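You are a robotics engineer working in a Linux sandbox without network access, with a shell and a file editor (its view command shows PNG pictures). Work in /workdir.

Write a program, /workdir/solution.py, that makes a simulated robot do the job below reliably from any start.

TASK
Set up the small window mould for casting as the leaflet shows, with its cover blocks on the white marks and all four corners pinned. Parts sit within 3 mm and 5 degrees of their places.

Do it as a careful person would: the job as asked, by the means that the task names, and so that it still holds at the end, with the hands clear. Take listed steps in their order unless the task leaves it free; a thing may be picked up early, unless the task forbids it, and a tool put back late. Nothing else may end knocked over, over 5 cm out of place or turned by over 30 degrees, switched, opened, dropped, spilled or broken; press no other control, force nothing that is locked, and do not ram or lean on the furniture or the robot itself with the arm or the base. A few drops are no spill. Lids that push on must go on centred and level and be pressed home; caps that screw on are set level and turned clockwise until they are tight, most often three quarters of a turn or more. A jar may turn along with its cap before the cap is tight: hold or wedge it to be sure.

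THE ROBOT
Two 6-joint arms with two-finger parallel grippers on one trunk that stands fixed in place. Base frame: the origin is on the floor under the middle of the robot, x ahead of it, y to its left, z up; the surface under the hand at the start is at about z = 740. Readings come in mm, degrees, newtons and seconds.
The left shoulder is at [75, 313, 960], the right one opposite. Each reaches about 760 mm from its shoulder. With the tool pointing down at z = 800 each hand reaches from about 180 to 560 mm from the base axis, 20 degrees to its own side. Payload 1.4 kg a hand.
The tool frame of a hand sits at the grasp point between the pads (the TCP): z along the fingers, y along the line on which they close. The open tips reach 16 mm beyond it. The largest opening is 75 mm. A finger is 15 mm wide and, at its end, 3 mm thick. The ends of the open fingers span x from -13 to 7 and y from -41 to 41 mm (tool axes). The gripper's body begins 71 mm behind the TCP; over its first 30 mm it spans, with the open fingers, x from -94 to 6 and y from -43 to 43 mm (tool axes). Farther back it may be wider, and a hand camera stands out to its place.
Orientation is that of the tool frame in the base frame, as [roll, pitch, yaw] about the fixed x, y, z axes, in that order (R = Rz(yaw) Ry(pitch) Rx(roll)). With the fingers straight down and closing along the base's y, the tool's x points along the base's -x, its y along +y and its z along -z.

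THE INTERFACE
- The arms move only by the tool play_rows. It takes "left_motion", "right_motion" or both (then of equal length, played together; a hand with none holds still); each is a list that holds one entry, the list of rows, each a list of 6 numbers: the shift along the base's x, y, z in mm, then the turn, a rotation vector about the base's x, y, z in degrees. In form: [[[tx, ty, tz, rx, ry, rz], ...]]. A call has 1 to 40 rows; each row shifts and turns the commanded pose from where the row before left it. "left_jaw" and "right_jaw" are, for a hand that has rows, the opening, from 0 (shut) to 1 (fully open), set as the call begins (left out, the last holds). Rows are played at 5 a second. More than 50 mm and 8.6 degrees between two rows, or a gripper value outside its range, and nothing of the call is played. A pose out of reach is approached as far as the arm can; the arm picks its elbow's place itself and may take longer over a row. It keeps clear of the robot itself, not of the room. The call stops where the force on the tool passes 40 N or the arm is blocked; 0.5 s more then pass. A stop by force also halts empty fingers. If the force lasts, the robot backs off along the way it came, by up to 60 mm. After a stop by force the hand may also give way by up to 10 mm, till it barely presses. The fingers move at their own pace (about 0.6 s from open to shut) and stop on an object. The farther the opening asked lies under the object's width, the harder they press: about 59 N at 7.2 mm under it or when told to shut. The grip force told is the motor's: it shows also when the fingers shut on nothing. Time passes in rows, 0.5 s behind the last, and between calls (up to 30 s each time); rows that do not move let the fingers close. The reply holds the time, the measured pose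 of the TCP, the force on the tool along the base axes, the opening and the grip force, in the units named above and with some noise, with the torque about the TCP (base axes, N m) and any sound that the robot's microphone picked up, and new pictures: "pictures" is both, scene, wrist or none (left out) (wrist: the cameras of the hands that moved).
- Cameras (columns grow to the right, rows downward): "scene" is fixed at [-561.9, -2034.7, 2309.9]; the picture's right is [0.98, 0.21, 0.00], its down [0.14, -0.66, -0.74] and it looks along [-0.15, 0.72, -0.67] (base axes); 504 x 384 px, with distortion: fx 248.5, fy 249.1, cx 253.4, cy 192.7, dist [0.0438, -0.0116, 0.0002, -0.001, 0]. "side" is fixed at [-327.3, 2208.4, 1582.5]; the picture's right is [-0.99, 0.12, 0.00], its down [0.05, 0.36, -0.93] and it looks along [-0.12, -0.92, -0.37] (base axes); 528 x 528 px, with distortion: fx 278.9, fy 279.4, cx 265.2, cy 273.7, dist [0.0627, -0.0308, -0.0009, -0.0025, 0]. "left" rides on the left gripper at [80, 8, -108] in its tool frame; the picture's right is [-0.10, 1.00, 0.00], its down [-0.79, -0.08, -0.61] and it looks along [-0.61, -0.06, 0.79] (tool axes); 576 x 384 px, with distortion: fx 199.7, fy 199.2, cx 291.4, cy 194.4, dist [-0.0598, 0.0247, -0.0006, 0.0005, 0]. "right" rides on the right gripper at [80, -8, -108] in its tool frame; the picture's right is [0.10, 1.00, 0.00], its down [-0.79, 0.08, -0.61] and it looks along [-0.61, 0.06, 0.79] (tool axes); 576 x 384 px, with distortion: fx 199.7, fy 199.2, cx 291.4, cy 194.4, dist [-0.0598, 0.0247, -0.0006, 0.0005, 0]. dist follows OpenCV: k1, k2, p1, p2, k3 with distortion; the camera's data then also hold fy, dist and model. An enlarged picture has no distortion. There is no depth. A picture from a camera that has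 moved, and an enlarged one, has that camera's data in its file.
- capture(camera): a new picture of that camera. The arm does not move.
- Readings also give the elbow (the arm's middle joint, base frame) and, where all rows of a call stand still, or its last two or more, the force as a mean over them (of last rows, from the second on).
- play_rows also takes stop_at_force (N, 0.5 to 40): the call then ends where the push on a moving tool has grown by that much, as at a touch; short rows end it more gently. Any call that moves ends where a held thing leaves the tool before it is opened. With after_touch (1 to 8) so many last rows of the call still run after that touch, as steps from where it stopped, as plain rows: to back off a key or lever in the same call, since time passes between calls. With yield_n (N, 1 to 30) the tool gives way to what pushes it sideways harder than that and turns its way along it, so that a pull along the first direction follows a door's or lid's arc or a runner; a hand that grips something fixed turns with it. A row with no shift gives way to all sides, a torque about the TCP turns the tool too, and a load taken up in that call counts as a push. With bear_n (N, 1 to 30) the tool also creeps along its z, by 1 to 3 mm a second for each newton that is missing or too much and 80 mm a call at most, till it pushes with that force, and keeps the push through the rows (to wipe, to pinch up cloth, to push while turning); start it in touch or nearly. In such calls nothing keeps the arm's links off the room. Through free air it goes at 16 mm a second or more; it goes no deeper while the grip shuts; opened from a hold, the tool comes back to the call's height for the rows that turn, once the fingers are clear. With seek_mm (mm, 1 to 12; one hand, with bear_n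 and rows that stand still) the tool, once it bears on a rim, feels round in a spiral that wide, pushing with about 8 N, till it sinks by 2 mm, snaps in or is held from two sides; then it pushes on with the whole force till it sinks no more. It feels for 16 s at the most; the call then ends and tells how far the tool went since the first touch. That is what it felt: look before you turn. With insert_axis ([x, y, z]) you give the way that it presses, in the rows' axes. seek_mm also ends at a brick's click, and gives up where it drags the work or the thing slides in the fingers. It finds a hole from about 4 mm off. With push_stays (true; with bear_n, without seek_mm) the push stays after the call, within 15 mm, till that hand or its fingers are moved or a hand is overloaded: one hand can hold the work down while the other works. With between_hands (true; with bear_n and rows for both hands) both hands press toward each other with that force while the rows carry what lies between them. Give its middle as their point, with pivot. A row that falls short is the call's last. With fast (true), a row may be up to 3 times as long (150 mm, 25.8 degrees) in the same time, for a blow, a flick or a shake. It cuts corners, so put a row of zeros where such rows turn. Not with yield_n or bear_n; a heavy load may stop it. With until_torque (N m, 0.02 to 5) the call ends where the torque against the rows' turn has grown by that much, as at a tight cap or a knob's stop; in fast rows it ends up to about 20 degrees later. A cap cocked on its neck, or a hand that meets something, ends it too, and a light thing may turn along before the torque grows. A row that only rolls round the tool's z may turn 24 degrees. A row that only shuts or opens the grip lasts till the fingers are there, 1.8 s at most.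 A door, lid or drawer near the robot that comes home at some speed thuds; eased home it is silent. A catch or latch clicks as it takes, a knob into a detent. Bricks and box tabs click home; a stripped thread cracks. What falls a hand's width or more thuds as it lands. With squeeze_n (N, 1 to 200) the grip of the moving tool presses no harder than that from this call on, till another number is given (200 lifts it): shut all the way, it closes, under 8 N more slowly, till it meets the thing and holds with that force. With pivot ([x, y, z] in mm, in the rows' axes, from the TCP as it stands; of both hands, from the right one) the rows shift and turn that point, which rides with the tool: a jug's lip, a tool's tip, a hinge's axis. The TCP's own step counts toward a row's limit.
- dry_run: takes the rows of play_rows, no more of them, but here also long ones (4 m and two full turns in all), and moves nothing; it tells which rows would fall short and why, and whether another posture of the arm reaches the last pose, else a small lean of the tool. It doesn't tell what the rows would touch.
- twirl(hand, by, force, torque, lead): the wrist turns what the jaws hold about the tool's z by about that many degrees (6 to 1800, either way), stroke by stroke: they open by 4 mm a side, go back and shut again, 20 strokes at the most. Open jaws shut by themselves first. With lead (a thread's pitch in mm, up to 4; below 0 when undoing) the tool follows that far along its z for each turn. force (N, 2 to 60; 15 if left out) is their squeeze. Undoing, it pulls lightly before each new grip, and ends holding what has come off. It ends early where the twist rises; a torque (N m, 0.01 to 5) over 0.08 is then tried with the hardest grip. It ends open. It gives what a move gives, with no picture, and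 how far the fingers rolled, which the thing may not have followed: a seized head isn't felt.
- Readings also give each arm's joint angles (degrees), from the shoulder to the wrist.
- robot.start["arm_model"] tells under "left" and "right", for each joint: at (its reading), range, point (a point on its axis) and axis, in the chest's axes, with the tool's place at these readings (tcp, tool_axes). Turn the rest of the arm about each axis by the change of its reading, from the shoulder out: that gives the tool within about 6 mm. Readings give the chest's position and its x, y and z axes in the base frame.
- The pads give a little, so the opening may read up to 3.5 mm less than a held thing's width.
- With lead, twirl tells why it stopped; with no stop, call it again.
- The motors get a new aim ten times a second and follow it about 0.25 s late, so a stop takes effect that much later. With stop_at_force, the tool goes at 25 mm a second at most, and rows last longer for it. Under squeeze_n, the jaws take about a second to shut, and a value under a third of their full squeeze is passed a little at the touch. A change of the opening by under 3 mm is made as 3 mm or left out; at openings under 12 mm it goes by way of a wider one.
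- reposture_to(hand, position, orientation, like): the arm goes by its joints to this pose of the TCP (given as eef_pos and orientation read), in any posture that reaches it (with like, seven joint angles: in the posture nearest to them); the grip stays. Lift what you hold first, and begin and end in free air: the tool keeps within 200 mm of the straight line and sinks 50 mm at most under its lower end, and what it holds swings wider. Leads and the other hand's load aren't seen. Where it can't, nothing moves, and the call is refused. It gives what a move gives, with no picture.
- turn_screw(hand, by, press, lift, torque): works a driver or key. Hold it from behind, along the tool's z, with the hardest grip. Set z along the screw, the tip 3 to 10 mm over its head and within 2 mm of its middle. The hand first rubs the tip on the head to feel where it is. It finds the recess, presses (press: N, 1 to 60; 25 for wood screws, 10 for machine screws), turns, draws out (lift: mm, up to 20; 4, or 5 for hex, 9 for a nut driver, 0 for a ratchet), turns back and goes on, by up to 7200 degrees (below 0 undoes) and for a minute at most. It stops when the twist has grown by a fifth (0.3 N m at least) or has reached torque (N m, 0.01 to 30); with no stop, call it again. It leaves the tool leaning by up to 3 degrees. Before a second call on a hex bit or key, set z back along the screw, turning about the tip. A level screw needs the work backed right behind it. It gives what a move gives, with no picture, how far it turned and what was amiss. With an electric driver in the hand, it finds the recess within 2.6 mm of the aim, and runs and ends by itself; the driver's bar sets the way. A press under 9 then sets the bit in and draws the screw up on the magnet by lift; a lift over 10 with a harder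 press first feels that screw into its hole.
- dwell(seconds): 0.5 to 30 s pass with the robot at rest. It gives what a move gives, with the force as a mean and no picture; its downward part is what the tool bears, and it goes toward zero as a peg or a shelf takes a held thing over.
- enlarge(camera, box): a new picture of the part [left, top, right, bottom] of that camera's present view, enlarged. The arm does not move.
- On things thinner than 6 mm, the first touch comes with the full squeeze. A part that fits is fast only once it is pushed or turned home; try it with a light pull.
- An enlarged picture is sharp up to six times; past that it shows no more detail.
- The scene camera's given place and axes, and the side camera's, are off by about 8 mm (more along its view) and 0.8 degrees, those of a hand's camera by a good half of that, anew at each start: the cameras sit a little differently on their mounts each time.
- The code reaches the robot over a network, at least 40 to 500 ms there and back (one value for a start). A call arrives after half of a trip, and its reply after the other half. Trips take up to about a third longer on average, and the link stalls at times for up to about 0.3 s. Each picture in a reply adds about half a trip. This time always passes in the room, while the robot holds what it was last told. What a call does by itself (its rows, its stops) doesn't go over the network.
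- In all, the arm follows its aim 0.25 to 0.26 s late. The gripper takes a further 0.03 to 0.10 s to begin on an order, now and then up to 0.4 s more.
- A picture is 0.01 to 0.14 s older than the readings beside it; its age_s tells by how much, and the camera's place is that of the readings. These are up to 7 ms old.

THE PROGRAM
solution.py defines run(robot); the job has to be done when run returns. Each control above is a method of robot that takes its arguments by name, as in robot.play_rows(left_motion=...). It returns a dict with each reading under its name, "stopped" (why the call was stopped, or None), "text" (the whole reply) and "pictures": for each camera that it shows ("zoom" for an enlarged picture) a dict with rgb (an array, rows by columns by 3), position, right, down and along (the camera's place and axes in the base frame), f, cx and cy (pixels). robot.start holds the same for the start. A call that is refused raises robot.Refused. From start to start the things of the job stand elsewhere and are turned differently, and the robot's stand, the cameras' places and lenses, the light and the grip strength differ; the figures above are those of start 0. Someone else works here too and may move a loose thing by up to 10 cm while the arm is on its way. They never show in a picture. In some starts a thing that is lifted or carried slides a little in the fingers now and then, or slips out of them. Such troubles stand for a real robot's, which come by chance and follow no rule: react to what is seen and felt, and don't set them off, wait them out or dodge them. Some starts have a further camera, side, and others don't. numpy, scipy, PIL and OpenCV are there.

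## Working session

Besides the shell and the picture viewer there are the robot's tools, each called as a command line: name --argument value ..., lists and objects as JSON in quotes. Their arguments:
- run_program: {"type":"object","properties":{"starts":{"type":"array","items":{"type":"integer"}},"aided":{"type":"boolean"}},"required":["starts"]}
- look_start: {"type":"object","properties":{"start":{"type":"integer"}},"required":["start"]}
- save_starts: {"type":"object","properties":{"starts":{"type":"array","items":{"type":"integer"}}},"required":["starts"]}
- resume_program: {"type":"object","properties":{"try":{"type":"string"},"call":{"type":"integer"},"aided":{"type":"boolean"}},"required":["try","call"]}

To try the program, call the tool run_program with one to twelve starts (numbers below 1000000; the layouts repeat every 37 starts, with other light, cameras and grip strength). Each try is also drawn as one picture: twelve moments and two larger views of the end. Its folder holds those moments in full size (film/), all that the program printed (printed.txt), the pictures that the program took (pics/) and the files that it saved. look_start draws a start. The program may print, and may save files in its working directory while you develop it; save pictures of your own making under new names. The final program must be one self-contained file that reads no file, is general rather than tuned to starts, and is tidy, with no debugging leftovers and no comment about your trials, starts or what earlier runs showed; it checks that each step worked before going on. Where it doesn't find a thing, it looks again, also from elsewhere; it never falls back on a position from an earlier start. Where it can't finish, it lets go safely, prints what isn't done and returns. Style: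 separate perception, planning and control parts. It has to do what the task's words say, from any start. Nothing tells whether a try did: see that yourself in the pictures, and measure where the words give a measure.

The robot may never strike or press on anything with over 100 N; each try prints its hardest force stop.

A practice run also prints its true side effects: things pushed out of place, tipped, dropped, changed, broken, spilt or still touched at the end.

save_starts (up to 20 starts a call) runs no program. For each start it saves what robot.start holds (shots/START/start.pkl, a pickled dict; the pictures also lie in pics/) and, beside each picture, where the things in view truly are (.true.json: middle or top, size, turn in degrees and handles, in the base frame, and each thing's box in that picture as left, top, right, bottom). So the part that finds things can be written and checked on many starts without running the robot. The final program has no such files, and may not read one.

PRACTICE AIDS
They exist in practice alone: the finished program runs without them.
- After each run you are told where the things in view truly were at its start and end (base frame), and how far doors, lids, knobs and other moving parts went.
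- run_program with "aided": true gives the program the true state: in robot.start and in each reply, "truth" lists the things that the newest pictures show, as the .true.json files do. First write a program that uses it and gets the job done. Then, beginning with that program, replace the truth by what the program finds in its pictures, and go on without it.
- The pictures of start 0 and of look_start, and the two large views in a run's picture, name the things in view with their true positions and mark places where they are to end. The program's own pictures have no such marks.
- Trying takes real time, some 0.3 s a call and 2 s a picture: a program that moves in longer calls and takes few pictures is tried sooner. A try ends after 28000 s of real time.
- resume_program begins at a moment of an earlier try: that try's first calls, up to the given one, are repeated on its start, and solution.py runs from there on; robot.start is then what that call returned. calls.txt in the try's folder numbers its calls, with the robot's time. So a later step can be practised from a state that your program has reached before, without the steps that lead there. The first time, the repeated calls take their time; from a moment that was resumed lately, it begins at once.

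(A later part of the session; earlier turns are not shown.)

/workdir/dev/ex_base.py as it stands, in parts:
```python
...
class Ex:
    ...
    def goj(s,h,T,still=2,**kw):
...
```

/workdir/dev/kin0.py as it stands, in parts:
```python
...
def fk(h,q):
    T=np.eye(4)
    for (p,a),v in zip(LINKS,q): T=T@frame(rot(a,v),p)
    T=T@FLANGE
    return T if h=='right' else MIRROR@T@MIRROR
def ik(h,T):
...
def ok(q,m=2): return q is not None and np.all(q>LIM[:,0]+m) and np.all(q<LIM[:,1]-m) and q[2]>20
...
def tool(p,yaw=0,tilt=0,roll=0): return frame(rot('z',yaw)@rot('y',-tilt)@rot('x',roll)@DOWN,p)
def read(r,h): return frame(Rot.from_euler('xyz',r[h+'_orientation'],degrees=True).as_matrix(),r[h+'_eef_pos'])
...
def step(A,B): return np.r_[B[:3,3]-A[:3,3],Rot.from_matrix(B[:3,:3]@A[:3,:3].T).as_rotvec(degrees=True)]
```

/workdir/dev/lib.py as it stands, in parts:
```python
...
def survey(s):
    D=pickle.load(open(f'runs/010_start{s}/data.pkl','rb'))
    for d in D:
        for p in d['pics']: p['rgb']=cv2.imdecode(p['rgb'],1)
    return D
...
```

```bash
cd /workdir; cat dev/lib.py dev/ex_base.py dev/b3.py dev/b6.py dev/a3.py dev/b5.py
```

```text
import glob,os,pickle,json,time,sys
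_root=os.path.dirname(os.path.dirname(os.path.abspath(__file__)))
for _f in sorted(glob.glob(_root+'/src/*.py')): exec(compile(open(_f).read(),_f,'exec'))
np.set_printoptions(precision=2,suppress=True,linewidth=170)
def loadpic(f):
    d=json.load(open(f.replace('.png','.json')))
    for k in ('position','right','down','along'): d[k]=np.array(d[k])
    d['rgb']=cv2.imread(f)[:,:,::-1].copy()
    return d
def given(p):
    U,_,V=np.linalg.svd(np.c_[p['right'],p['down'],p['along']]); return frame(U@V,p['position'])
def save(f,rgb): cv2.imwrite(f,np.ascontiguousarray(rgb[:,:,::-1]))
def overlay(view,sights,x,k=1,w=None):
    im=cv2.resize(view.rgb,None,fx=k,fy=k,interpolation=cv2.INTER_CUBIC); n=0
    for s in sights:
        if s.view is not view: continue
        if not s.choose(x): continue
        st,ex=s.scan(4); good=(st*np.exp(-.5*(ex/.7)**2)).max(1)>.3
        for u,g in zip(s.pixels,good):
            a,b=np.rint((u+.5)*k-.5).astype(int); im[b:b+(2 if k>1 else 1),a:a+(2 if k>1 else 1)]=(0,255,0) if g else (255,0,0)
    return im
def grid(ims,cols,f='pics/mont.png'):
    ims=list(ims)
    while len(ims)%cols: ims.append(ims[0]*0)
    save(f,np.vstack([np.hstack(ims[i:i+cols]) for i in range(0,len(ims),cols)]))
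def fit_geometry(builder,P,fixed,obs,widths=(2.5,2,1.5,1,1,.8),prior=1.5,blockers=lambda o:[],verbose=True):
    """obs: list of dict(views=[View], rel=pose in camera)."""
    P=dict(P); names=[k for k in P if k not in fixed]
    for width in widths:
        B=Shape(*builder(P)); V0=B.corners; dV=[]
        for k in names:
            Q=dict(P);Q[k]+=.01; dV.append((corners_of(*builder(Q))-V0)/.01)
        dV=np.array(dV); dP=dV[:,B.ends[:,0]]*(1-B.fraction)[None,:,None]+dV[:,B.ends[:,1]]*B.fraction[None,:,None]
        H=np.eye(len(names))/prior**2; g=np.zeros(len(names)); keep=[]; sup=[]; rs=[]
        for o in obs:
            Js=[];Ks=[];ws=[];ms=[]
            for v in o['views']:
                s=Sight(v,B,lambda x:o['rel']@twist(x),blockers(o))
                if not s.choose(np.zeros(6)): continue
                J=np.stack([s.offsets(.001*c)/.001 for c in np.eye(6)],1)
                K=np.stack([((v.project(carry(o['rel'],B.points[s.index]+.01*d[s.index]))-s.pixels)*s.normal).sum(1)/.01 for d in dP],1)
                st,ex=s.scan(int(3*width)+2); w=st*np.exp(-.5*(ex/width)**2); k=w.argmax(1); r=np.arange(len(k))
                Js.append(J);Ks.append(K);ws.append(w[r,k]);ms.append(np.clip(ex[r,k],-20,20))
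            if not Js: continue
            J,K,w,m=np.vstack(Js),np.vstack(Ks),np.hstack(ws),np.hstack(ms)
            A=inv(J.T@(J*w[:,None])+np.eye(6)*.1); Bm=J.T@(K*w[:,None]); b=J.T@(w*m)
            H+=K.T@(K*w[:,None])-Bm.T@A@Bm; g+=K.T@(w*m)-Bm.T@A@b; keep.append((o,A,Bm,b)); sup.append(np.mean(w>.3)); rs.append(np.sqrt((w*m*m).sum()/w.sum()))
        d=np.linalg.solve(H,g)*1.3
        for k,x in zip(names,d): P[k]+=x
        for o,A,Bm,b in keep: o['rel']=o['rel']@twist(A@(b*1.3-Bm@d))
        if verbose: print('w',width,'sup',np.mean(sup).round(3),'rms',np.mean(rs).round(3),'maxstep',np.abs(d).max().round(2))
    sg=np.sqrt(np.diag(inv(H)))
    print(', '.join(f'{k}={P[k]:.2f}'+(f'(±{s:.2f})' if s>.1 else '') for k,s in zip(names,sg)))
    return P
def survey(s):
    D=pickle.load(open(f'runs/010_start{s}/data.pkl','rb'))
    for d in D:
        for p in d['pics']: p['rgb']=cv2.imdecode(p['rgb'],1)
    return D
SURVEYED=[0,1,3,5,8,10,12,15,16,20,30,34]
def loadrun(f):
    D=pickle.load(open(f,'rb'))
    for d in D:
        for p in d['pics']: p['rgb']=cv2.imdecode(p['rgb'],1)
    return D

def corners_of(S,O=(),bores=()): return np.vstack(list(S)+list(O)+[ring(x,y,z,r) for _,x,y,*e,r in bores for z in e])
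def proj(c,P):
    P=np.asarray(P,float); D=P-c['position']
    z=D@c['along']; x=D@c['right']/z; y=D@c['down']/z
    if 'dist' in c:
        k1,k2,p1,p2,k3=c['dist']; r2=x*x+y*y; s=1+k1*r2+k2*r2*r2+k3*r2**3
        x,y=x*s+2*p1*x*y+p2*(r2+2*x*x), y*s+p1*(r2+2*y*y)+2*p2*x*y
    return np.stack([c['f']*x+c['cx'],c.get('fy',c['f'])*y+c['cy']],-1)
class Ex:
    def __init__(s,robot):
        s.robot=robot; s.r=robot.start; s.cmd={h:read(s.r,h) for h in('left','right')}; s.log=[]; s.pic={}
    def go(s,h,T,still=2,speed=30,**kw):
        A=s.cmd[h]; d=step(A,T); n=int(max(np.linalg.norm(d[:3])/speed,np.linalg.norm(d[3:])/6))+1
        rows=[[float(v) for v in d/n]]*n+[[0]*6]*still
        r=s.robot.play_rows(**{h+'_motion':[rows]},**kw); s.cmd[h]=T; s.r=r
        if h in r['pictures']: s.pic[h]=r['pictures'][h]
        print(h,'t',r['t'],'err',step(T,read(r,h)),'q',joints(r,h),r['stopped'],[l for l in r['text'].split('\n') if 'reach' in l])
        s.log.append((h,T,{k:v for k,v in r.items() if k!='pictures'}))
        return r
    def zoom(s,h,P,k):
        u,v=proj(s.pic[h],P); w,hh=576/k,384/k
        u=np.clip(u-w/2,0,576-w); v=np.clip(v-hh/2,0,384-hh)
        return s.robot.enlarge(camera=h,box=[int(u),int(v),int(u+w),int(v+hh)])
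    def tiles(s,h,k,x0,x1,y0,y1):
        w,hh=576//k,384//k
        for y in range(y0,y1,hh):
            for x in range(x0,x1,w): s.robot.enlarge(camera=h,box=[x,y,x+w,y+hh])
    def goj(s,h,T,still=2,**kw):
        q0=ik(h,s.cmd[h]); q1=ik(h,T)
        if not ok(q1): print('UNREACHABLE',T[:3,3],q1); return
        n=2
        while True:
            Ts=[fk(h,q0+(q1-q0)*i/n) for i in range(n+1)]
            rows=np.array([step(a,b) for a,b in zip(Ts,Ts[1:])])
            if np.linalg.norm(rows[:,:3],axis=1).max()<35 and np.linalg.norm(rows[:,3:],axis=1).max()<7: break
            n+=1
        r=s.robot.play_rows(**{h+'_motion':[rows.tolist()+[[0]*6]*still]},**kw); s.cmd[h]=T; s.r=r
        if h in r['pictures']: s.pic[h]=r['pictures'][h]
        print(h,'t',r['t'],'err',step(T,read(r,h)),'dq',joints(r,h)-q1,r['stopped'],[l for l in r['text'].split('\n') if 'reach' in l])
        s.log.append((h,T,{k:v for k,v in r.items() if k!='pictures'}))
        return r
import sys; sys.path.insert(0,'dev')
from a3 import *
from kin0 import fk,ik,read,joints
P=dict(px=149.8,py=184.8,pt=4.6,mx=92.5,my=100,mw=16.1,ml=13.1,cx=72.5,cy=110,ct=2.9,ctx=3,ch=31.9,nz=19.3,nw=6.5,nc=2,ncz=3,b1=22,b2=66,dx=127.5,dy=110,dr=3.5,dh=11,dt=16,dtr=1.4,qx0=59,qx1=69,qy0=96.5,qy1=106.5,qh=36,qt=44,qi=4,qj=.01)
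B=Shape(*base(P),spacing=1.5)
GR=Shape([np.array([(6,0,18),(-10,-6,18),(-10,6,18),(4,-45,-68),(4,45,-68),(-90,45,-68),(-90,-45,-68)],float),box(-94,12,-70,70,-140,-62)],spacing=50)
MARKS=np.array([(92.5,100),(92.5,-100),(-92.5,-100),(-92.5,100)])
def on_plane(v,C,px,z):
    d=v.rays(px)@C[:3,:3].T; return C[:3,3]+d*((z-C[2,3])/np.minimum(d[:,2],-1e-3))[:,None]
def marks(v,C):
    g=cv2.GaussianBlur(v.image.min(2),(0,0),.8); back=cv2.medianBlur(g.astype(np.uint8),41).astype(np.float32)
    n,lab,st,cen=cv2.connectedComponentsWithStats(((g>1.45*back+10)&(g>130)).astype(np.uint8)); out=[]
    for i in range(1,n):
        if st[i,4]<12: continue
        u=cen[i]; p=on_plane(v,C,[u,u+(1,0),u+(0,1)],745); area=st[i,4]*norm(np.cross(p[1]-p[0],p[2]-p[0]))
        m=(lab==i).astype(np.uint8); rim=cv2.dilate(m,np.ones((13,13)))>cv2.dilate(m,np.ones((5,5)))
        dark=np.percentile(g[rim],80)/np.percentile(g[lab==i],70)
        if 150<area<1500 and dark<.68 and 100<p[0,0]<800: out.append((p[0,:2],area,dark))
    return out
def find_base(v,C,blk):
    M=sorted(marks(v,C),key=lambda m:-min(m[1],700)*(1-m[2]))[:5]; hyp=[]
    for (a,*_),(b,*_) in itertools.combinations(M,2):
        for i,j in itertools.permutations(range(4),2):
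            if i>1: continue
            d=MARKS[j]-MARKS[i]
            if abs(norm(b-a)/norm(d)-1)>.13: continue
            yaw=np.degrees(np.arctan2(*(b-a)[::-1])-np.arctan2(*d[::-1])); R=rot('z',yaw)[:2,:2]
            c=(a+b)/2-R@(MARKS[i]+MARKS[j])/2; W=flat(*c,745,wrap(yaw,180))
            ms=carry(W,np.c_[MARKS,np.zeros(4)])[:,:2]
            hyp.append((sum(max(0,1-norm(ms-m[0],axis=1).min()/35) for m in M),W))
    best=None
    for sc,W in sorted(hyp,key=lambda h:-h[0])[:8]:
        s=Sight(v,B,lambda x:inv(C)@W@twist(x),blk,gap=4); f=Fit([s],[8,8,10,2.5,2.5,3])
        W=W@twist(f.x); f=Fit([s],[3,3,4,1,1,1]); W=W@twist(f.x)
        if best is None or f.support>best[0]: best=(f.support,W,len(M),len(hyp))
        if f.support>.7: break
    return best
if __name__=='__main__':
    out={}
    for s in SURVEYED:
        D=survey(s); t=time.time(); line=[]
        for i in (3,4,8,9):
            d=D[i]; p=d['pics'][0]; v=View(p); C=given(p); blk=[(GR,inv(C)@read(d['r'],d['h']),3)]
            b=find_base(v,C,blk)
            if b is None: line.append('none'); continue
            rel=inv(C)@b[1]
            ss=[Sight(View(q),B,lambda x,q=q:inv(given(q))@C@rel@twist(x),[(GR,inv(given(q))@read(d['r'],d['h']),3)]) for q in d['pics'][1:3]]
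            f=Fit(ss,[1,1,2,.5,.5,.5]); W=C@rel@twist(f.x)
            line.append(f'{b[0]:.2f}/{f.support:.2f} {W[:3,3].round()} {yaw_of(W):.0f}'); out[s,i]=(rel@twist(f.x),f.cov,f.support)
        print(s,' | '.join(line),round(time.time()-t,1))
    pickle.dump(out,open('dev/survey_base.pkl','wb'))
import sys; sys.path.insert(0,'dev')
from b5 import *
M=models(); D=loadrun('runs/011_start0/data.pkl')
G=lambda p:type('o',(),p)
def block(p):
    g=G(p); return [prism([(s*g.b,0),(0,0),(s*g.bt,g.h),(s*g.g,g.h),(0,g.h-g.d)],-g.a,g.a) for s in(1,-1)],[]
def pin(p):
    g=G(p); return [lathe(0,0,[(g.l,g.R),(g.L,g.R)]),lathe(0,0,[(0,g.t),(g.c,g.r),(g.l,g.r)])],[]
def longw(p):
    g=G(p); S=[box(-g.L,g.L,0,g.t,0,g.h),box(-g.L,g.L,0,g.w,0,g.f)]+[box(s*g.l0,s*g.L,0,g.lw,g.lz,g.h) for s in(1,-1)]
    return S,[],[(1,s*g.dx,g.dy,0,g.f,g.dr) for s in(1,-1)]+[(2+i,s*g.px,g.py,g.lz,g.h,g.pr) for i,s in enumerate((1,-1))]
def shortw(p):
    g=G(p); S=[box(-g.L,g.L,0,g.w,g.tz,g.h),box(-g.l,g.l,0,g.t,0,g.tz),box(-g.fl,g.fl,0,g.fw,0,g.f)]
    return S,[],[(0,s*g.px,g.py,g.tz,g.h,g.pr) for s in(1,-1)]
def corefr(p):
    g=G(p); return [box(-g.a,g.a,s*g.b,s*(g.b-g.t),0,g.h) for s in(1,-1)]+[box(s*g.a,s*(g.a-g.t),-g.b,g.b,0,g.h) for s in(1,-1)]+[box(-g.c,g.c,-g.b,g.b,g.cz,g.ch)],[]
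Wd=lambda x,y,z,yaw:flat(x-330,y-150,z-745,yaw)
lying=lambda x,y,yaw:Wd(x,y,749,yaw)@frame(rot('y',90))@shift(0,0,-23)
JOBS={'block':(block,dict(a=10,b=13.5,bt=13.5,h=17,g=7,d=8),['a'],'block',[Wd(468,-134,740,119),Wd(469,-389,740,-109),Wd(503,-193,740,153)]),
 'pin':(pin,dict(L=46,l=28,R=9,r=4,c=8,t=1.5),['L'],'pin',[lying(x,y,yaw+a) for x,y,yaw in((563,276,94),(405,652,-30),(651,529,87)) for a in(0,90,180,270)]),
 'long':(longw,dict(L=176,t=3,h=50,w=27,f=3,l0=150,lw=27,lz=47,dx=110,dy=15,dr=4.5,px=163,py=15,pr=4.7),['L'],'wall',[Wd(363,503,740,-4)@shift(0,-13.5,0),Wd(378,587,740,179)@shift(0,-13.5,0)]),
 'short':(shortw,dict(L=139.5,w=26,tz=50,h=53,l=112,t=3,fl=112.01,fw=26.01,f=3,px=127.5,py=14,pr=4.7),['L'],'wall',[Wd(326,393,740,6)@shift(0,-13,0),Wd(320,448,740,0)@shift(0,-13,0)]),
 'frame':(corefr,dict(a=110,b=72.5,t=3,h=18,c=7,cz=8,ch=18),['a','ch'],'frame',[Wd(613,76,740,-91)])}
name=sys.argv[1]; builder,P0,fixed,tag,poses=JOBS[name]; Sh=Shape(*builder(P0)); obs=[]
for d in D:
    if d['tag']!=tag: continue
    h=d['h']; q=backward(h,read(d['r'],h)); C=M[h].camera(q); C0=given(d['pics'][0]); seat=M[h].seat
    vs=[]
    for p in d['pics'][1:] if tag!='wall' else d['pics'][1::2]:
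        v=View(p); v.turn=inv(given(p))@C0; vs.append(v)
    for T in poses:
        rel=inv(C)@T
        ss=[Sight(v,Sh,lambda x,v=v:v.turn@rel@twist(x),[(GR,v.turn@inv(seat),3)]) for v in vs]
        if sum(s.choose(np.zeros(6)) for s in ss)<40: continue
        f=Fit(ss,[2,2,2,1,1,1.5] if name not in('pin',) else [2,2,2,2,2,.1]); print(name,f.count,round(f.support,2),f.x)
        if f.support>(.35 if name!='pin' else .2): obs.append(dict(views=vs,rel=rel@twist(f.x),seat=seat))
import lib
src=open('dev/lib.py').read(); src=src[src.index('def fit_geometry'):src.index('def survey')].replace("lambda x:o['rel']@twist(x),blockers(o)","lambda x:v.turn@o['rel']@twist(x),[(GR,v.turn@inv(o['seat']),3)]").replace("carry(o['rel'],","carry(v.turn@o['rel'],")
exec(src)
P=fit_geometry(builder,P0,fixed,obs,widths=(5,4,3,2,1.5,1,1,.8) if name in('block','pin') else (2.5,2,1.5,1,1,.8),verbose=True)
Sh=Shape(*builder(P)); ims=[]
for o in obs[::max(1,len(obs)//6)][:6]:
    v=max(o['views'],key=lambda v:Sight(v,Sh,lambda x:v.turn@o['rel']).choose(0))
    ims.append(overlay(v,[Sight(v,Sh,lambda x:v.turn@o['rel'],[(GR,v.turn@inv(o['seat']),3)])],np.zeros(6)))
grid(ims,3,f'pics/fit_{name}.png')
import sys; sys.path.insert(0,'dev')
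from lib import *
P0=dict(px=150,py=185,pt=5,mx=92.5,my=100,mw=16.5,ml=13,cx=72.5,cy=110,ct=3,ctx=5,ch=32,nz=20,nw=7,nc=2.5,ncz=2.5,b1=22,b2=66,dx=127.5,dy=110,dr=3.5,dh=11,dt=16,dtr=1.5,qx0=58,qx1=68,qy0=96,qy1=106,qh=40,qt=48,qi=4,qj=0.01)
def base(p):
    g=type('o',(),p)
    S=[box(-g.px,g.px,-g.py,g.py,-g.pt,0)];O=[]
    for sx in(1,-1):
        m=np.array([sx,1,1])
        S.append(box(g.cx-g.ctx,g.cx,-g.cy,g.cy,0,g.nz)*m)
        S.append(box(-g.cx,g.cx,g.cy-g.ct,g.cy,0,g.ch)*[1,sx,1])
        ys=[-g.b2,-g.b1,g.b1,g.b2]
        for a,b in zip([None]+ys,ys+[None]):
            L=[(-g.cy,g.nz),(-g.cy,g.ch)] if a is None else [(a+g.nw,g.nz),(a+g.nw,g.ch-g.ncz),(a+g.nw+g.nc,g.ch)]
            R=[(g.cy,g.nz),(g.cy,g.ch)] if b is None else [(b-g.nw,g.nz),(b-g.nw,g.ch-g.ncz),(b-g.nw-g.nc,g.ch)]
            S.append(prism(L+R,g.cx-g.ctx,g.cx)*m)
        for sy in(1,-1):
            m=np.array([sx,sy,1])
            S.append(lathe(g.dx,g.dy,[(0,g.dr),(g.dh,g.dr),(g.dt,g.dtr)])*m)
            S.append(np.vstack([box(g.qx0,g.qx1,g.qy0,g.qy1,0,g.qh),box(g.qx0+g.qj,g.qx1-g.qi,g.qy0+g.qj,g.qy1-g.qi,g.qt,g.qt)[::2]])*m)
            O.append(np.array([(g.mx+a*g.mw,g.my+b*g.ml,0.1) for a,b in((1,1),(1,-1),(-1,-1),(-1,1))])*m)
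    return S,O
if __name__=='__main__':
    t=time.time();B=Shape(*base(P0));print(time.time()-t,len(B.points))
    V=pickle.load(open('dev/views0.pkl','rb'))
    W=flat(372,125,745,0); ims=[]
    for d in V[:6]+V[22:28]:
        p=d['pics'][0]; v=View(p); C=given(p)
        s=Sight(v,B,lambda x:inv(C@twist(x))@W)
        t=time.time();f=Fit([s],[6,6,6,2.5,2.5,2.5]);print(f.x,f.sigma,f.count,f.support,time.time()-t)
        ims.append(overlay(v,[s],f.x))
    grid(ims,3)
import sys; sys.path.insert(0,'dev')
from b3 import *
V=pickle.load(open('dev/views0.pkl','rb')); P_,rels=pickle.load(open('dev/basefit.pkl','rb'))
for d,r in zip(V,rels): r=r.copy(); r[:3,3]*=.9985; d['rel']=r
def models():
    out={}
    for h in SIDES:
        S=[d for i,d in enumerate(V) if d['h']==h and i!=21]
        m=ArmModel(h,inv(read(S[0]['r'],h))@given(S[0]['pics'][0])); m.robot_place=inv(flat(340,135,745,5))
        for d in S:
            q=backward(h,read(d['r'],h)); C=inv(d['rel']); t=time.time()
            e=step(m.camera(q)@inv(m.seat),C@inv(m.seat)); sg=np.sqrt(np.diag(m.camera_spread(q)))
            m.learn(q,0,C,np.diag([.15,.15,.15,.04,.04,.04])**2)
            if __name__=='__main__': print(h,e,sg,round(time.time()-t,2))
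        out[h]=m
        if __name__=='__main__': print(m.x.reshape(5,6)); print(np.abs(m.joints(m.tool(q))-q).max())
    return out
if __name__=='__main__':
    models()
    for s in SURVEYED:
        D=survey(s); print(s,max(np.abs(backward(d['h'],read(d['r'],d['h']))-joints(d['r'],d['h'])).max() for d in D).round(2),end='; ')
```

```bash
cd /workdir; cat dev/kin0.py dev/e5.py; ls start0/pics shots; sed -n 1,30p runs/011_start0/printed.txt
```

```text
import numpy as np, cv2, pickle, time
from scipy.spatial.transform import Rotation as Rot
np.set_printoptions(precision=2,suppress=True,linewidth=170)
def rot(axis,deg):
    a=np.radians(deg);c,s=np.cos(a),np.sin(a)
    return np.array({'x':[[1,0,0],[0,c,-s],[0,s,c]],'y':[[c,0,s],[0,1,0],[-s,0,c]],'z':[[c,-s,0],[s,c,0],[0,0,1]]}[axis])
def frame(R=np.eye(3),p=(0,0,0)):
    T=np.eye(4);T[:3,:3]=R;T[:3,3]=p;return T
MIRROR=np.diag([1.,-1,1,1])
LINKS=[((60,-300,960),'z'),((20,0,0),'y'),((0,0,264),'y'),((-60,0,245),'y'),((0,0,74),'x'),((0,0,0),'y')]
FLANGE=frame(rot('x',-90),(44,166.3,0))
LIM=np.array([[-148,173],[-88,118],[2,175],[-88,88],[2,178],[-118,118.]])
def fk(h,q):
    T=np.eye(4)
    for (p,a),v in zip(LINKS,q): T=T@frame(rot(a,v),p)
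    T=T@FLANGE
    return T if h=='right' else MIRROR@T@MIRROR
def ik(h,T):
    if h=='left': T=MIRROR@T@MIRROR
    W=T[:3,3]-44*T[:3,0]-166.3*T[:3,2]-np.array(LINKS[0][0])
    q1=np.degrees(np.arctan2(W[1],W[0])); A=rot('z',-q1); R=A@T[:3,:3]; W=A@W
    q5=np.degrees(np.arccos(np.clip(R[1,2],-1,1))); phi=np.degrees(np.arctan2(R[0,2],R[2,2]))%360
    x=(rot('y',phi)@rot('x',q5)).T@R[:,0]; q6=np.degrees(np.arctan2(-x[2],x[0]))
    a=W[0]-20-74*np.sin(np.radians(phi)); b=W[2]-74*np.cos(np.radians(phi))
    L1,L2=264,np.hypot(60,245); c=(a*a+b*b-L1*L1-L2*L2)/(2*L1*L2)
    if abs(c)>1: return None
    e=np.arccos(c); q2=np.degrees(np.arctan2(a,b)-np.arctan2(L2*np.sin(e),L1+L2*np.cos(e)))
    q3=np.degrees(e+np.arctan2(60,245))
    return np.array([q1,q2,q3,phi-q2-q3,q5,q6])
def ok(q,m=2): return q is not None and np.all(q>LIM[:,0]+m) and np.all(q<LIM[:,1]-m) and q[2]>20
DOWN=np.diag([-1.,1,-1])
def tool(p,yaw=0,tilt=0,roll=0): return frame(rot('z',yaw)@rot('y',-tilt)@rot('x',roll)@DOWN,p)
def read(r,h): return frame(Rot.from_euler('xyz',r[h+'_orientation'],degrees=True).as_matrix(),r[h+'_eef_pos'])
def joints(r,h): return np.delete(np.array(r[h+'_joint angles'],float),2)
def step(A,B): return np.r_[B[:3,3]-A[:3,3],Rot.from_matrix(B[:3,:3]@A[:3,:3].T).as_rotvec(degrees=True)]
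def run(robot):
    import io,contextlib,os
    data=[]
    def keep(tag,h,r,boxes):
        rs=[r]+[robot.enlarge(camera=h,box=b) for b in boxes]
        data.append(dict(tag=tag,h=h,r={k:v for k,v in r.items() if k!='pictures'},
            pics=[{k:(cv2.imencode('.png',v)[1] if k=='rgb' else v) for k,v in (x['pictures'].get(h) or x['pictures']['zoom']).items()} for x in rs]))
    def around(h,P,k):
        u,v=proj(e.pic[h],P); w,hh=576/k,384/k
        u=np.clip(u-w/2,0,576-w); v=np.clip(v-hh/2,0,384-hh); return [int(u),int(v),int(u+w),int(v+hh)]
    with open('log.txt','w') as f, contextlib.redirect_stdout(f):
        e=Ex(robot)
        e.goj('right',tool([300,-150,960],60,0)); e.goj('left',tool([330,200,1000],-90,75,0))
        # the left camera looks at the right gripper
        for yaw,tilt,jaw in((90,0,1),(90,0,0),(0,0,1),(0,0,0.3),(135,0,.3),(45,0,1),(0,45,.3),(90,-35,1)):
            T=tool([360,-80,900],yaw,tilt)
            if e.goj('right',T,right_jaw=jaw) is None: continue
            r=e.goj('left',e.cmd['left'],still=0,pictures='wrist'); c=(T@[-10,0,-70,1])[:3]
            keep('grip','left',r,[around('left',c,2),around('left',T[:3,3],5)])
        e.goj('right',tool([250,-470,1000],-40,0)); e.goj('left',tool([330,250,1000],0,0))
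        for jaw in (1,.7,.4,.2,0):
            r=e.goj('left',e.cmd['left'],still=4,pictures='wrist',left_jaw=jaw)
            keep('own','left',r,[[160,140,448,332],[200,150,296,214],[296,150,392,214]])
        top=[[0,0,288,192],[144,0,432,192],[288,0,576,192]]
        for p,yaw,tilt in (([250,470,850],0,-20),([250,440,840],40,0),([230,560,840],-30,0),([380,480,860],0,0),([380,500,850],70,0),([400,450,850],-70,0),([540,450,840],10,10),([560,560,840],30,25),([520,420,850],100,0),([520,480,850],-80,0),([300,450,950],90,0),([330,480,950],-80,0)):
            r=e.goj('left',tool(p,yaw,tilt),pictures='wrist')
            if r is not None: keep('wall','left',r,top)
        for P in ([563,276,749],[405,652,749],[651,529,749]):
            a=np.degrees(np.arctan2(P[1]-300,P[0]-60))
            for yaw,tilt in((0,25),(50,20),(-50,20),(0,40)):
                T=tool(P,a+yaw,tilt); T=T@frame(p=(-10,0,-75))
                r=e.goj('left',T,pictures='wrist')
                if r is not None: keep('pin','left',r,[around('left',P,4)])
            e.goj('left',tool([450,450,950],0,0))
        e.goj('left',tool([250,470,1000],40,0)); e.goj('right',tool([400,-250,950],0,0))
        for P in ([468,-134,748],[469,-389,748]):
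            a=np.degrees(np.arctan2(P[1]+300,P[0]-60))
            for yaw,tilt in((0,25),(50,10),(-50,10),(0,-20),(90,0),(-90,0)):
                T=tool(P,a+yaw,tilt); T=T@frame(p=(-10,0,-65))
                r=e.goj('right',T,pictures='wrist')
                if r is not None: keep('block','right',r,[around('right',P,4)])
        for p,yaw,tilt in (([300,-200,850],9,0),([200,-200,850],9,-10),([380,-260,830],9,10),([280,-200,870],90,0)):
            r=e.goj('right',tool(p,yaw,tilt),pictures='wrist')
            if r is not None: keep('rack','right',r,top)
        e.goj('right',tool([400,-100,950],0,0))
        for p,yaw,tilt in (([600,50,850],30,40),([560,0,830],0,35),([560,40,830],70,35)):
            r=e.goj('right',tool(p,yaw,tilt),pictures='wrist')
            if r is not None: keep('frame','right',r,top)
    pickle.dump(data,open('data.pkl','wb'))
shots:
0
1
10
11
12
13
14
15
16
17
18
19
2
20
21
22
23
24
25
26
27
28
29
3
30
31
32
33
34
35
36
4
5
6
7
8
9

start0/pics:
000_left.json
000_left.png
000_right.json
000_right.png
000_scene.json
000_scene.png
000_side.json
000_side.png
```

View /workdir/start0/pics/000_scene.png

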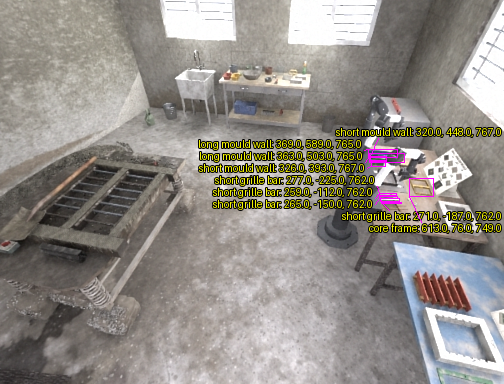

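View /workdir/start0/pics/000_right.png

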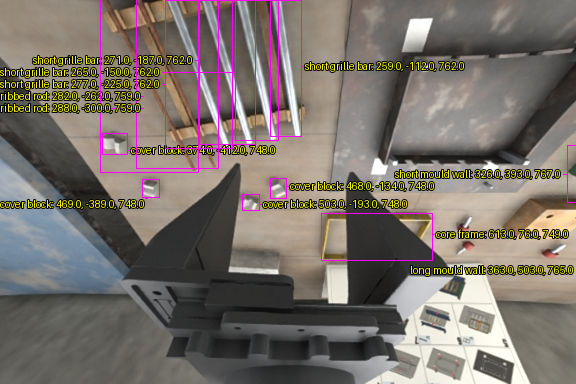

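View /workdir/start0/pics/000_left.png

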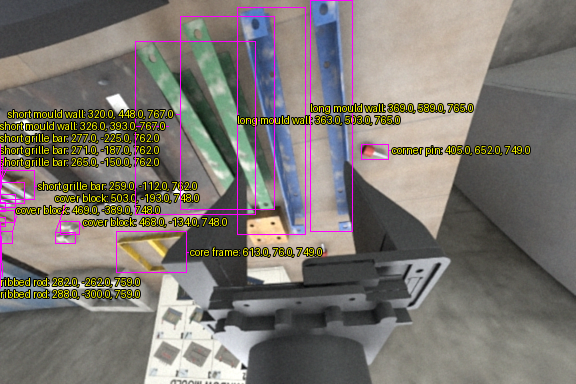

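```bash
cd /workdir; cat dev/layouts.py; cat runs/011_start0/printed.txt | head; ls runs/011_start0 runs/010_start0 pics
```

```text
import pickle,json,glob,numpy as np,cv2
W=380;H=300
def px(x,y): return (int(W/2-y*0.25),int(H-20-x*0.25))
tiles=[]
for s in range(37):
    seen={}
    for f in glob.glob(f'shots/{s}/pics/*.true.json'):
        for t in json.load(open(f))['things']:
            seen[(t['name'],tuple(t['centre']))]=t
    im=np.full((H,W,3),255,np.uint8)
    for sy in (300,-300):
        for r in (490,620,720): cv2.circle(im,px(60,sy),int(r*.25),(210,210,210),1)
    out=[]
    for t in seen.values():
        c=t['centre'];a=np.radians(t['yaw']);sx,sy,sz=t['size']
        col={'long':(255,0,0),'short mould':(0,150,0),'core':(0,200,255),'corner':(0,0,255),'cover':(90,90,90),'ribbed':(0,60,140),'short grille':(150,150,150)}
        col=[v for k,v in col.items() if t['name'].startswith(k)][0]
        u=np.array([np.cos(a),np.sin(a)]);v=np.array([-u[1],u[0]])
        P=[px(*(np.array(c[:2])+i*u*sx/2+j*v*sy/2)) for i,j in((1,1),(1,-1),(-1,-1),(-1,1))]
        cv2.fillPoly(im,[np.array(P)],col)
        sh=np.array([60,-300 if c[1]<0 else 300]); r=np.hypot(*(np.array(c[:2])-sh))
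        if t['name'] in('cover block','corner pin','core frame') : out.append(f"{t['name'][:6]} {r:.0f}"+(f" t{t['tilt']}" if t['name']=='corner pin' or t['tilt'] else ''))
        if 'wall' in t['name']: out.append(f"{t['name'][:1]}{t['yaw']:.0f}"+(f" t{t['tilt']}" if t['tilt'] else ''))
    print(s,len(seen),sorted(out))
    cv2.putText(im,str(s),(5,20),0,.6,(0,0,0));cv2.rectangle(im,(0,0),(W-1,H-1),(0,0,0))
    tiles.append(im)
tiles+=[tiles[0]*0]*3
cv2.imwrite('pics/lay.png',np.vstack([np.hstack(tiles[k*5:k*5+5]) for k in range(8)]))
pics:
fit_block.png
fit_frame.png
fit_long.png
fit_pin.png
fit_short.png
lay.png
leaf.png
m0.png
m12.png
m16.png
m20.png
m24.png
m28.png
m32.png
m4.png
m8.png
mont.png
s0.png
s1.png
s10.png
s11.png
s12.png
s13.png
s14.png
s15.png
s16.png
s17.png
s18.png
s19.png
s2.png
s20.png
s21.png
s22.png
s23.png
s24.png
s25.png
s26.png
s27.png
s28.png
s29.png
s3.png
s30.png
s31.png
s32.png
s33.png
s34.png
s35.png
s36.png
s4.png
s5.png
s6.png
s7.png
s8.png
s9.png

runs/010_start0:
calls.txt
data.pkl
film
film.png
pics
printed.txt
solution.py

runs/011_start0:
calls.txt
data.pkl
film
film.png
log.txt
pics
printed.txt
solution.py
```

```bash
cd /workdir; export OMP_NUM_THREADS=1; cat > dev/c1.py <<'E'
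import sys; sys.path.insert(0,'dev')
from lib import *
for s in (0,12):
    D=survey(s); T={}
    for d in D:
        for tr in [d['r'].get('truth',[])]+d.get('truth',[]):
            for t in (tr if isinstance(tr,list) else [tr]): T[t['name'],tuple(t['centre'])]=t
    print(s,D[0].keys())
    for k in sorted(T): print(T[k])
E
python dev/c1.py | cut -c1-200
```

```text
0 dict_keys(['h', 'cmd', 'r', 'truth', 'pics'])
{'name': 'bar rest', 'centre': [274.0, -206.0, 751.0], 'size': [220.0, 156.0, 23.0], 'yaw': -81.0, 'tilt': 0, 'foot_top_z': [740.0, 763.0]}
{'name': 'cast ventilator', 'centre': [780.0, -300.0, 765.0], 'size': [300.0, 225.0, 50.0], 'yaw': -94.0, 'tilt': 0, 'foot_top_z': [740.0, 790.0]}
{'name': 'core frame', 'centre': [613.0, 76.0, 749.0], 'size': [220.0, 145.0, 18.0], 'yaw': -91.0, 'tilt': 0, 'foot_top_z': [740.0, 758.0]}
{'name': 'corner pin', 'centre': [405.0, 652.0, 749.0], 'size': [18.0, 18.0, 46.0], 'yaw': -30.0, 'tilt': 91, 'foot_top_z': [740.0, 759.0]}
{'name': 'corner pin', 'centre': [563.0, 276.0, 749.0], 'size': [18.0, 18.0, 46.0], 'yaw': 94.0, 'tilt': 91, 'foot_top_z': [740.0, 759.0]}
{'name': 'corner pin', 'centre': [651.0, 529.0, 749.0], 'size': [18.0, 18.0, 46.0], 'yaw': 87.0, 'tilt': 91, 'foot_top_z': [740.0, 759.0]}
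{'name': 'corner pin', 'centre': [652.0, 316.0, 749.0], 'size': [18.0, 18.0, 46.0], 'yaw': -110.0, 'tilt': 91, 'foot_top_z': [740.0, 759.0]}
{'name': 'cover block', 'centre': [374.0, -412.0, 748.0], 'size': [20.0, 28.0, 17.0], 'yaw': 154.0, 'tilt': 0, 'foot_top_z': [740.0, 757.0]}
{'name': 'cover block', 'centre': [468.0, -134.0, 748.0], 'size': [20.0, 28.0, 17.0], 'yaw': 119.0, 'tilt': 0, 'foot_top_z': [740.0, 757.0]}
{'name': 'cover block', 'centre': [469.0, -389.0, 748.0], 'size': [20.0, 28.0, 17.0], 'yaw': -109.0, 'tilt': 0, 'foot_top_z': [740.0, 757.0]}
{'name': 'cover block', 'centre': [503.0, -193.0, 748.0], 'size': [20.0, 28.0, 17.0], 'yaw': 153.0, 'tilt': 0, 'foot_top_z': [740.0, 757.0]}
{'name': 'long mould wall', 'centre': [363.0, 503.0, 765.0], 'size': [352.0, 27.0, 50.0], 'yaw': -4.0, 'tilt': 0, 'foot_top_z': [740.0, 790.0]}
{'name': 'long mould wall', 'centre': [369.0, 589.0, 765.0], 'size': [352.0, 27.0, 50.0], 'yaw': 180.0, 'tilt': 0, 'foot_top_z': [740.0, 790.0]}
{'name': 'mould pallet', 'centre': [330.0, 150.0, 764.0], 'size': [370.0, 300.0, 49.0], 'yaw': -90.0, 'tilt': 0, 'foot_top_z': [740.0, 789.0]}
{'name': 'pin block', 'centre': [540.0, 415.0, 757.0], 'size': [84.0, 84.0, 34.0], 'yaw': -90.0, 'tilt': 0, 'foot_top_z': [740.0, 774.0]}
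{'name': 'ribbed rod', 'centre': [282.0, -262.0, 759.0], 'size': [270.0, 6.0, 6.0], 'yaw': 9.0, 'tilt': 0, 'foot_top_z': [756.0, 762.0]}
{'name': 'ribbed rod', 'centre': [288.0, -300.0, 759.0], 'size': [270.0, 6.0, 6.0], 'yaw': 9.0, 'tilt': 0, 'foot_top_z': [756.0, 762.0]}
{'name': 'short grille bar', 'centre': [259.0, -112.0, 762.0], 'size': [200.0, 12.0, 12.0], 'yaw': 9.0, 'tilt': 0, 'foot_top_z': [756.0, 768.0]}
{'name': 'short grille bar', 'centre': [265.0, -150.0, 762.0], 'size': [200.0, 12.0, 12.0], 'yaw': 9.0, 'tilt': 0, 'foot_top_z': [756.0, 768.0]}
{'name': 'short grille bar', 'centre': [271.0, -187.0, 762.0], 'size': [200.0, 12.0, 12.0], 'yaw': 9.0, 'tilt': 0, 'foot_top_z': [756.0, 768.0]}
{'name': 'short grille bar', 'centre': [277.0, -225.0, 762.0], 'size': [200.0, 12.0, 12.0], 'yaw': 9.0, 'tilt': 0, 'foot_top_z': [756.0, 768.0]}
{'name': 'short mould wall', 'centre': [320.0, 448.0, 767.0], 'size': [279.0, 26.0, 53.0], 'yaw': 0.0, 'tilt': 0, 'foot_top_z': [740.0, 793.0]}
{'name': 'short mould wall', 'centre': [326.0, 393.0, 767.0], 'size': [279.0, 26.0, 53.0], 'yaw': 6.0, 'tilt': 0, 'foot_top_z': [740.0, 793.0]}
12 dict_keys(['h', 'cmd', 'r', 'truth', 'pics'])
{'name': 'cast ventilator', 'centre': [780.0, -500.0, 765.0], 'size': [300.0, 225.0, 50.0], 'yaw': -94.0, 'tilt': 0, 'foot_top_z': [740.0, 790.0]}
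{'name': 'core frame', 'centre': [613.0, -92.0, 749.0], 'size': [220.0, 145.0, 18.0], 'yaw': -90.0, 'tilt': 0, 'foot_top_z': [740.0, 758.0]}
{'name': 'corner pin', 'centre': [180.0, 459.0, 749.0], 'size': [18.0, 18.0, 46.0], 'yaw': 5.0, 'tilt': 91, 'foot_top_z': [740.0, 759.0]}
{'name': 'corner pin', 'centre': [319.0, 463.0, 749.0], 'size': [18.0, 18.0, 46.0], 'yaw': -124.0, 'tilt': 91, 'foot_top_z': [740.0, 759.0]}
{'name': 'corner pin', 'centre': [585.0, 71.0, 749.0], 'size': [18.0, 18.0, 46.0], 'yaw': -58.0, 'tilt': 91, 'foot_top_z': [740.0, 759.0]}
{'name': 'corner pin', 'centre': [634.0, 307.0, 749.0], 'size': [18.0, 18.0, 46.0], 'yaw': 10.0, 'tilt': 91, 'foot_top_z': [740.0, 759.0]}
{'name': 'cover block', 'centre': [447.0, -361.0, 748.0], 'size': [20.0, 28.0, 17.0], 'yaw': -176.0, 'tilt': 0, 'foot_top_z': [740.0, 757.0]}
{'name': 'cover block', 'centre': [477.0, -461.0, 748.0], 'size': [20.0, 28.0, 17.0], 'yaw': 158.0, 'tilt': 0, 'foot_top_z': [740.0, 757.0]}
{'name': 'cover block', 'centre': [542.0, -387.0, 748.0], 'size': [20.0, 28.0, 17.0], 'yaw': 107.0, 'tilt': 0, 'foot_top_z': [740.0, 757.0]}
{'name': 'cover block', 'centre': [566.0, -271.0, 748.0], 'size': [20.0, 28.0, 17.0], 'yaw': 37.0, 'tilt': 0, 'foot_top_z': [740.0, 757.0]}
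{'name': 'leaflet', 'centre': [816.0, -93.0, 873.0], 'size': [420.0, 193.0, 265.0], 'yaw': -87.0, 'tilt': 0, 'foot_top_z': [740.0, 1005.0]}
{'name': 'long mould wall', 'centre': [349.0, 296.0, 765.0], 'size': [352.0, 27.0, 50.0], 'yaw': 2.0, 'tilt': 0, 'foot_top_z': [740.0, 790.0]}
{'name': 'long mould wall', 'centre': [354.0, 356.0, 765.0], 'size': [352.0, 27.0, 50.0], 'yaw': -3.0, 'tilt': 0, 'foot_top_z': [740.0, 790.0]}
{'name': 'mould pallet', 'centre': [330.0, -50.0, 764.0], 'size': [370.0, 300.0, 49.0], 'yaw': -90.0, 'tilt': 0, 'foot_top_z': [740.0, 789.0]}
{'name': 'ribbed rod', 'centre': [252.0, -442.0, 759.0], 'size': [270.0, 6.0, 6.0], 'yaw': 11.0, 'tilt': 0, 'foot_top_z': [756.0, 762.0]}
{'name': 'ribbed rod', 'centre': [259.0, -479.0, 759.0], 'size': [270.0, 6.0, 6.0], 'yaw': 11.0, 'tilt': 0, 'foot_top_z': [756.0, 762.0]}
{'name': 'short grille bar', 'centre': [224.0, -292.0, 762.0], 'size': [200.0, 12.0, 12.0], 'yaw': 11.0, 'tilt': 0, 'foot_top_z': [756.0, 768.0]}
{'name': 'short grille bar', 'centre': [231.0, -330.0, 762.0], 'size': [200.0, 12.0, 12.0], 'yaw': 11.0, 'tilt': 0, 'foot_top_z': [756.0, 768.0]}
{'name': 'short grille bar', 'centre': [238.0, -367.0, 762.0], 'size': [200.0, 12.0, 12.0], 'yaw': 11.0, 'tilt': 0, 'foot_top_z': [756.0, 768.0]}
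{'name': 'short grille bar', 'centre': [245.0, -404.0, 762.0], 'size': [200.0, 12.0, 12.0], 'yaw': 11.0, 'tilt': 0, 'foot_top_z': [756.0, 768.0]}
{'name': 'short mould wall', 'centre': [285.0, 173.0, 767.0], 'size': [279.0, 26.0, 53.0], 'yaw': -2.0, 'tilt': 0, 'foot_top_z': [740.0, 793.0]}
{'name': 'short mould wall', 'centre': [311.0, 236.0, 767.0], 'size': [279.0, 26.0, 53.0], 'yaw': -5.0, 'tilt': 0, 'foot_top_z': [740.0, 793.0]}
```

```bash
cd /workdir; export OMP_NUM_THREADS=1; cat > dev/e6.py <<'E'
def run(robot):
    import io,contextlib
    rng=np.random.default_rng(1); log=[]
    with open('log.txt','w') as f, contextlib.redirect_stdout(f):
        e=Ex(robot)
        for p,yaw,tilt in (([330,-250,900],0,0),([520,-250,870],20,20),([660,-300,880],0,45),([300,-330,880],80,10),([500,-200,900],-60,25),([400,-400,1000],0,-10)):
            e.goj('right',tool(p,yaw,tilt)); e.goj('left',tool([p[0],-p[1],p[2]],-yaw,tilt))
            q0=ik('right',e.cmd['right']); q=q0.copy()
            log.append(('big',q.copy(),{h:(read(e.r,h),e.r[h+'_wrist_force']) for h in('left','right')},e.r['t']))
            for k in range(30):
                s=rng.choice([.3,1,2]); qn=q+rng.normal(size=6)*s-.25*(q-q0); n=rng.choice([1,2,4]); still=rng.choice([0,1,3])
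                while True:
                    kw={}
                    for h in('left','right'):
                        Ts=[fk(h,q+(qn-q)*i/n) for i in range(n+1)]
                        rows=np.array([step(a,b) for a,b in zip(Ts,Ts[1:])]); kw[h+'_motion']=[rows.tolist()+[[0]*6]*still]
                    if np.linalg.norm(rows[:,:3],axis=1).max()<35 and np.linalg.norm(rows[:,3:],axis=1).max()<7: break
                    n+=1
                if not ok(qn): continue
                r=robot.play_rows(**kw); q=qn; e.r=r
                for h in('left','right'): e.cmd[h]=fk(h,q)
                log.append(((n,still),q.copy(),{h:(read(r,h),r[h+'_wrist_force']) for h in('left','right')},r['t']))
                if r['stopped'] or 'reach' in r['text']: print(r['text'])
        print(r['text'])
    pickle.dump(log,open('data.pkl','wb'))
E
cat dev/kin0.py dev/ex_base.py dev/e6.py > solution.py
```

```text
(no output)
```

run_program --starts '[0,1,3]' --aided true

```text
start 0: the program ran to its end; ended at 279 s after 190 calls; force stops 0; side effects: none; picture: runs/012_start0/film.png
truly, at the start (base frame, mm): cover block middle [469.0, -389.0, 748.0], turned -109.0 degrees; cover block middle [468.0, -134.0, 748.0], turned 119.0 degrees; cover block middle [503.0, -193.0, 748.0], turned 153.0 degrees; cover block middle [374.0, -412.0, 748.0], turned 154.0 degrees; short grille bar middle [259.0, -112.0, 762.0], turned 9.0 degrees; short grille bar middle [265.0, -150.0, 762.0], turned 9.0 degrees; short grille bar middle [271.0, -187.0, 762.0], turned 9.0 degrees; short grille bar middle [277.0, -225.0, 762.0], turned 9.0 degrees; ribbed rod middle [282.0, -262.0, 759.0], turned 9.0 degrees; ribbed rod middle [288.0, -300.0, 759.0], turned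 9.0 degrees; core frame middle [613.0, 76.0, 749.0], turned -91.0 degrees; long mould wall middle [363.0, 503.0, 765.0], turned -4.0 degrees; long mould wall middle [369.0, 589.0, 765.0], turned 180.0 degrees; short mould wall middle [326.0, 393.0, 767.0], turned 6.0 degrees; short mould wall middle [320.0, 448.0, 767.0], turned 0.0 degrees; corner pin middle [405.0, 652.0, 749.0], turned -30.0 degrees
truly, at the end (base frame, mm): cover block middle [469.0, -389.0, 748.0], turned -109.0 degrees; cover block middle [468.0, -134.0, 748.0], turned 119.0 degrees; cover block middle [503.0, -193.0, 748.0], turned 153.0 degrees; cover block middle [374.0, -412.0, 748.0], turned 154.0 degrees; short grille bar middle [259.0, -112.0, 762.0], turned 9.0 degrees; short grille bar middle [265.0, -150.0, 762.0], turned 9.0 degrees; short grille bar middle [271.0, -187.0, 762.0], turned 9.0 degrees; short grille bar middle [277.0, -225.0, 762.0], turned 9.0 degrees; ribbed rod middle [282.0, -262.0, 759.0], turned 9.0 degrees; ribbed rod middle [288.0, -300.0, 759.0], turned 9.0 degrees; core frame middle [613.0, 76.0, 749.0], turned -91.0 degrees; long mould wall middle [363.0, 503.0, 765.0], turned -4.0 degrees; long mould wall middle [369.0, 589.0, 765.0], turned 180.0 degrees; short mould wall middle [326.0, 393.0, 767.0], turned 6.0 degrees; short mould wall middle [320.0, 448.0, 767.0], turned 0.0 degrees; corner pin middle [405.0, 652.0, 749.0], turned -30.0 degrees

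start 1: the program ran to its end; ended at 296 s after 190 calls; force stops 0; side effects: none; picture: runs/012_start1/film.png
truly, at the start (base frame, mm): cover block middle [678.0, -461.0, 748.0], turned -5.0 degrees; cover block middle [683.0, -297.0, 748.0], turned 129.0 degrees; cover block middle [349.0, -489.0, 748.0], turned 24.0 degrees; cover block middle [539.0, -485.0, 748.0], turned -106.0 degrees; short grille bar middle [458.0, -226.0, 762.0], turned 7.0 degrees; short grille bar middle [462.0, -264.0, 762.0], turned 7.0 degrees; short grille bar middle [467.0, -302.0, 762.0], turned 7.0 degrees; short grille bar middle [471.0, -339.0, 762.0], turned 7.0 degrees; ribbed rod middle [476.0, -377.0, 759.0], turned 7.0 degrees; ribbed rod middle [481.0, -415.0, 759.0], turned 7.0 degrees; core frame middle [695.0, -17.0, 749.0], turned -100.0 degrees; long mould wall middle [486.0, 350.0, 765.0], turned -3.0 degrees; long mould wall middle [494.0, 476.0, 765.0], turned 176.0 degrees; short mould wall middle [417.0, 220.0, 767.0], turned 1.0 degrees; short mould wall middle [434.0, 287.0, 767.0], turned -2.0 degrees; corner pin middle [618.0, 241.0, 767.0], turned -163.0 degrees
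truly, at the end (base frame, mm): cover block middle [678.0, -461.0, 748.0], turned -5.0 degrees; cover block middle [683.0, -297.0, 748.0], turned 129.0 degrees; cover block middle [349.0, -489.0, 748.0], turned 24.0 degrees; cover block middle [539.0, -485.0, 748.0], turned -106.0 degrees; short grille bar middle [458.0, -226.0, 762.0], turned 7.0 degrees; short grille bar middle [462.0, -264.0, 762.0], turned 7.0 degrees; short grille bar middle [467.0, -302.0, 762.0], turned 7.0 degrees; short grille bar middle [471.0, -339.0, 762.0], turned 7.0 degrees; ribbed rod middle [476.0, -377.0, 759.0], turned 7.0 degrees; ribbed rod middle [481.0, -415.0, 759.0], turned 7.0 degrees; core frame middle [695.0, -17.0, 749.0], turned -100.0 degrees; long mould wall middle [486.0, 350.0, 765.0], turned -3.0 degrees; long mould wall middle [494.0, 476.0, 765.0], turned 176.0 degrees; short mould wall middle [417.0, 220.0, 767.0], turned 1.0 degrees; short mould wall middle [434.0, 287.0, 767.0], turned -2.0 degrees; corner pin middle [775.0, 347.0, 749.0], turned 180.0 degrees

start 3: the program ran to its end; ended at 335 s after 190 calls; force stops 0; side effects: none; picture: runs/012_start3/film.png
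truly, at the start (base frame, mm): cover block middle [536.0, -469.0, 748.0], turned -152.0 degrees; cover block middle [405.0, -507.0, 748.0], turned -169.0 degrees; cover block middle [539.0, -231.0, 748.0], turned -25.0 degrees; cover block middle [630.0, -272.0, 748.0], turned -103.0 degrees; short grille bar middle [382.0, -228.0, 762.0], turned -2.0 degrees; short grille bar middle [380.0, -266.0, 762.0], turned -2.0 degrees; short grille bar middle [379.0, -303.0, 762.0], turned -2.0 degrees; short grille bar middle [378.0, -341.0, 762.0], turned -2.0 degrees; ribbed rod middle [377.0, -379.0, 759.0], turned -2.0 degrees; ribbed rod middle [375.0, -417.0, 759.0], turned -2.0 degrees; core frame middle [692.0, 44.0, 749.0], turned -83.0 degrees; long mould wall middle [439.0, 532.0, 765.0], turned 18.0 degrees; long mould wall middle [439.0, 426.0, 765.0], turned 179.0 degrees; short mould wall middle [419.0, 240.0, 767.0], turned 2.0 degrees; short mould wall middle [388.0, 325.0, 767.0], turned 6.0 degrees; corner pin middle [726.0, 270.0, 749.0], turned -7.0 degrees
truly, at the end (base frame, mm): cover block middle [536.0, -469.0, 748.0], turned -152.0 degrees; cover block middle [405.0, -507.0, 748.0], turned -169.0 degrees; cover block middle [539.0, -231.0, 748.0], turned -25.0 degrees; cover block middle [630.0, -272.0, 748.0], turned -103.0 degrees; short grille bar middle [382.0, -228.0, 762.0], turned -2.0 degrees; short grille bar middle [380.0, -266.0, 762.0], turned -2.0 degrees; short grille bar middle [379.0, -303.0, 762.0], turned -2.0 degrees; short grille bar middle [378.0, -341.0, 762.0], turned -2.0 degrees; ribbed rod middle [377.0, -379.0, 759.0], turned -2.0 degrees; ribbed rod middle [375.0, -417.0, 759.0], turned -2.0 degrees; core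 frame middle [692.0, 44.0, 749.0], turned -83.0 degrees; long mould wall middle [439.0, 532.0, 765.0], turned 18.0 degrees; long mould wall middle [439.0, 426.0, 765.0], turned 179.0 degrees; short mould wall middle [419.0, 240.0, 767.0], turned 2.0 degrees; short mould wall middle [388.0, 325.0, 767.0], turned 6.0 degrees; corner pin middle [726.0, 270.0, 749.0], turned -7.0 degrees
```

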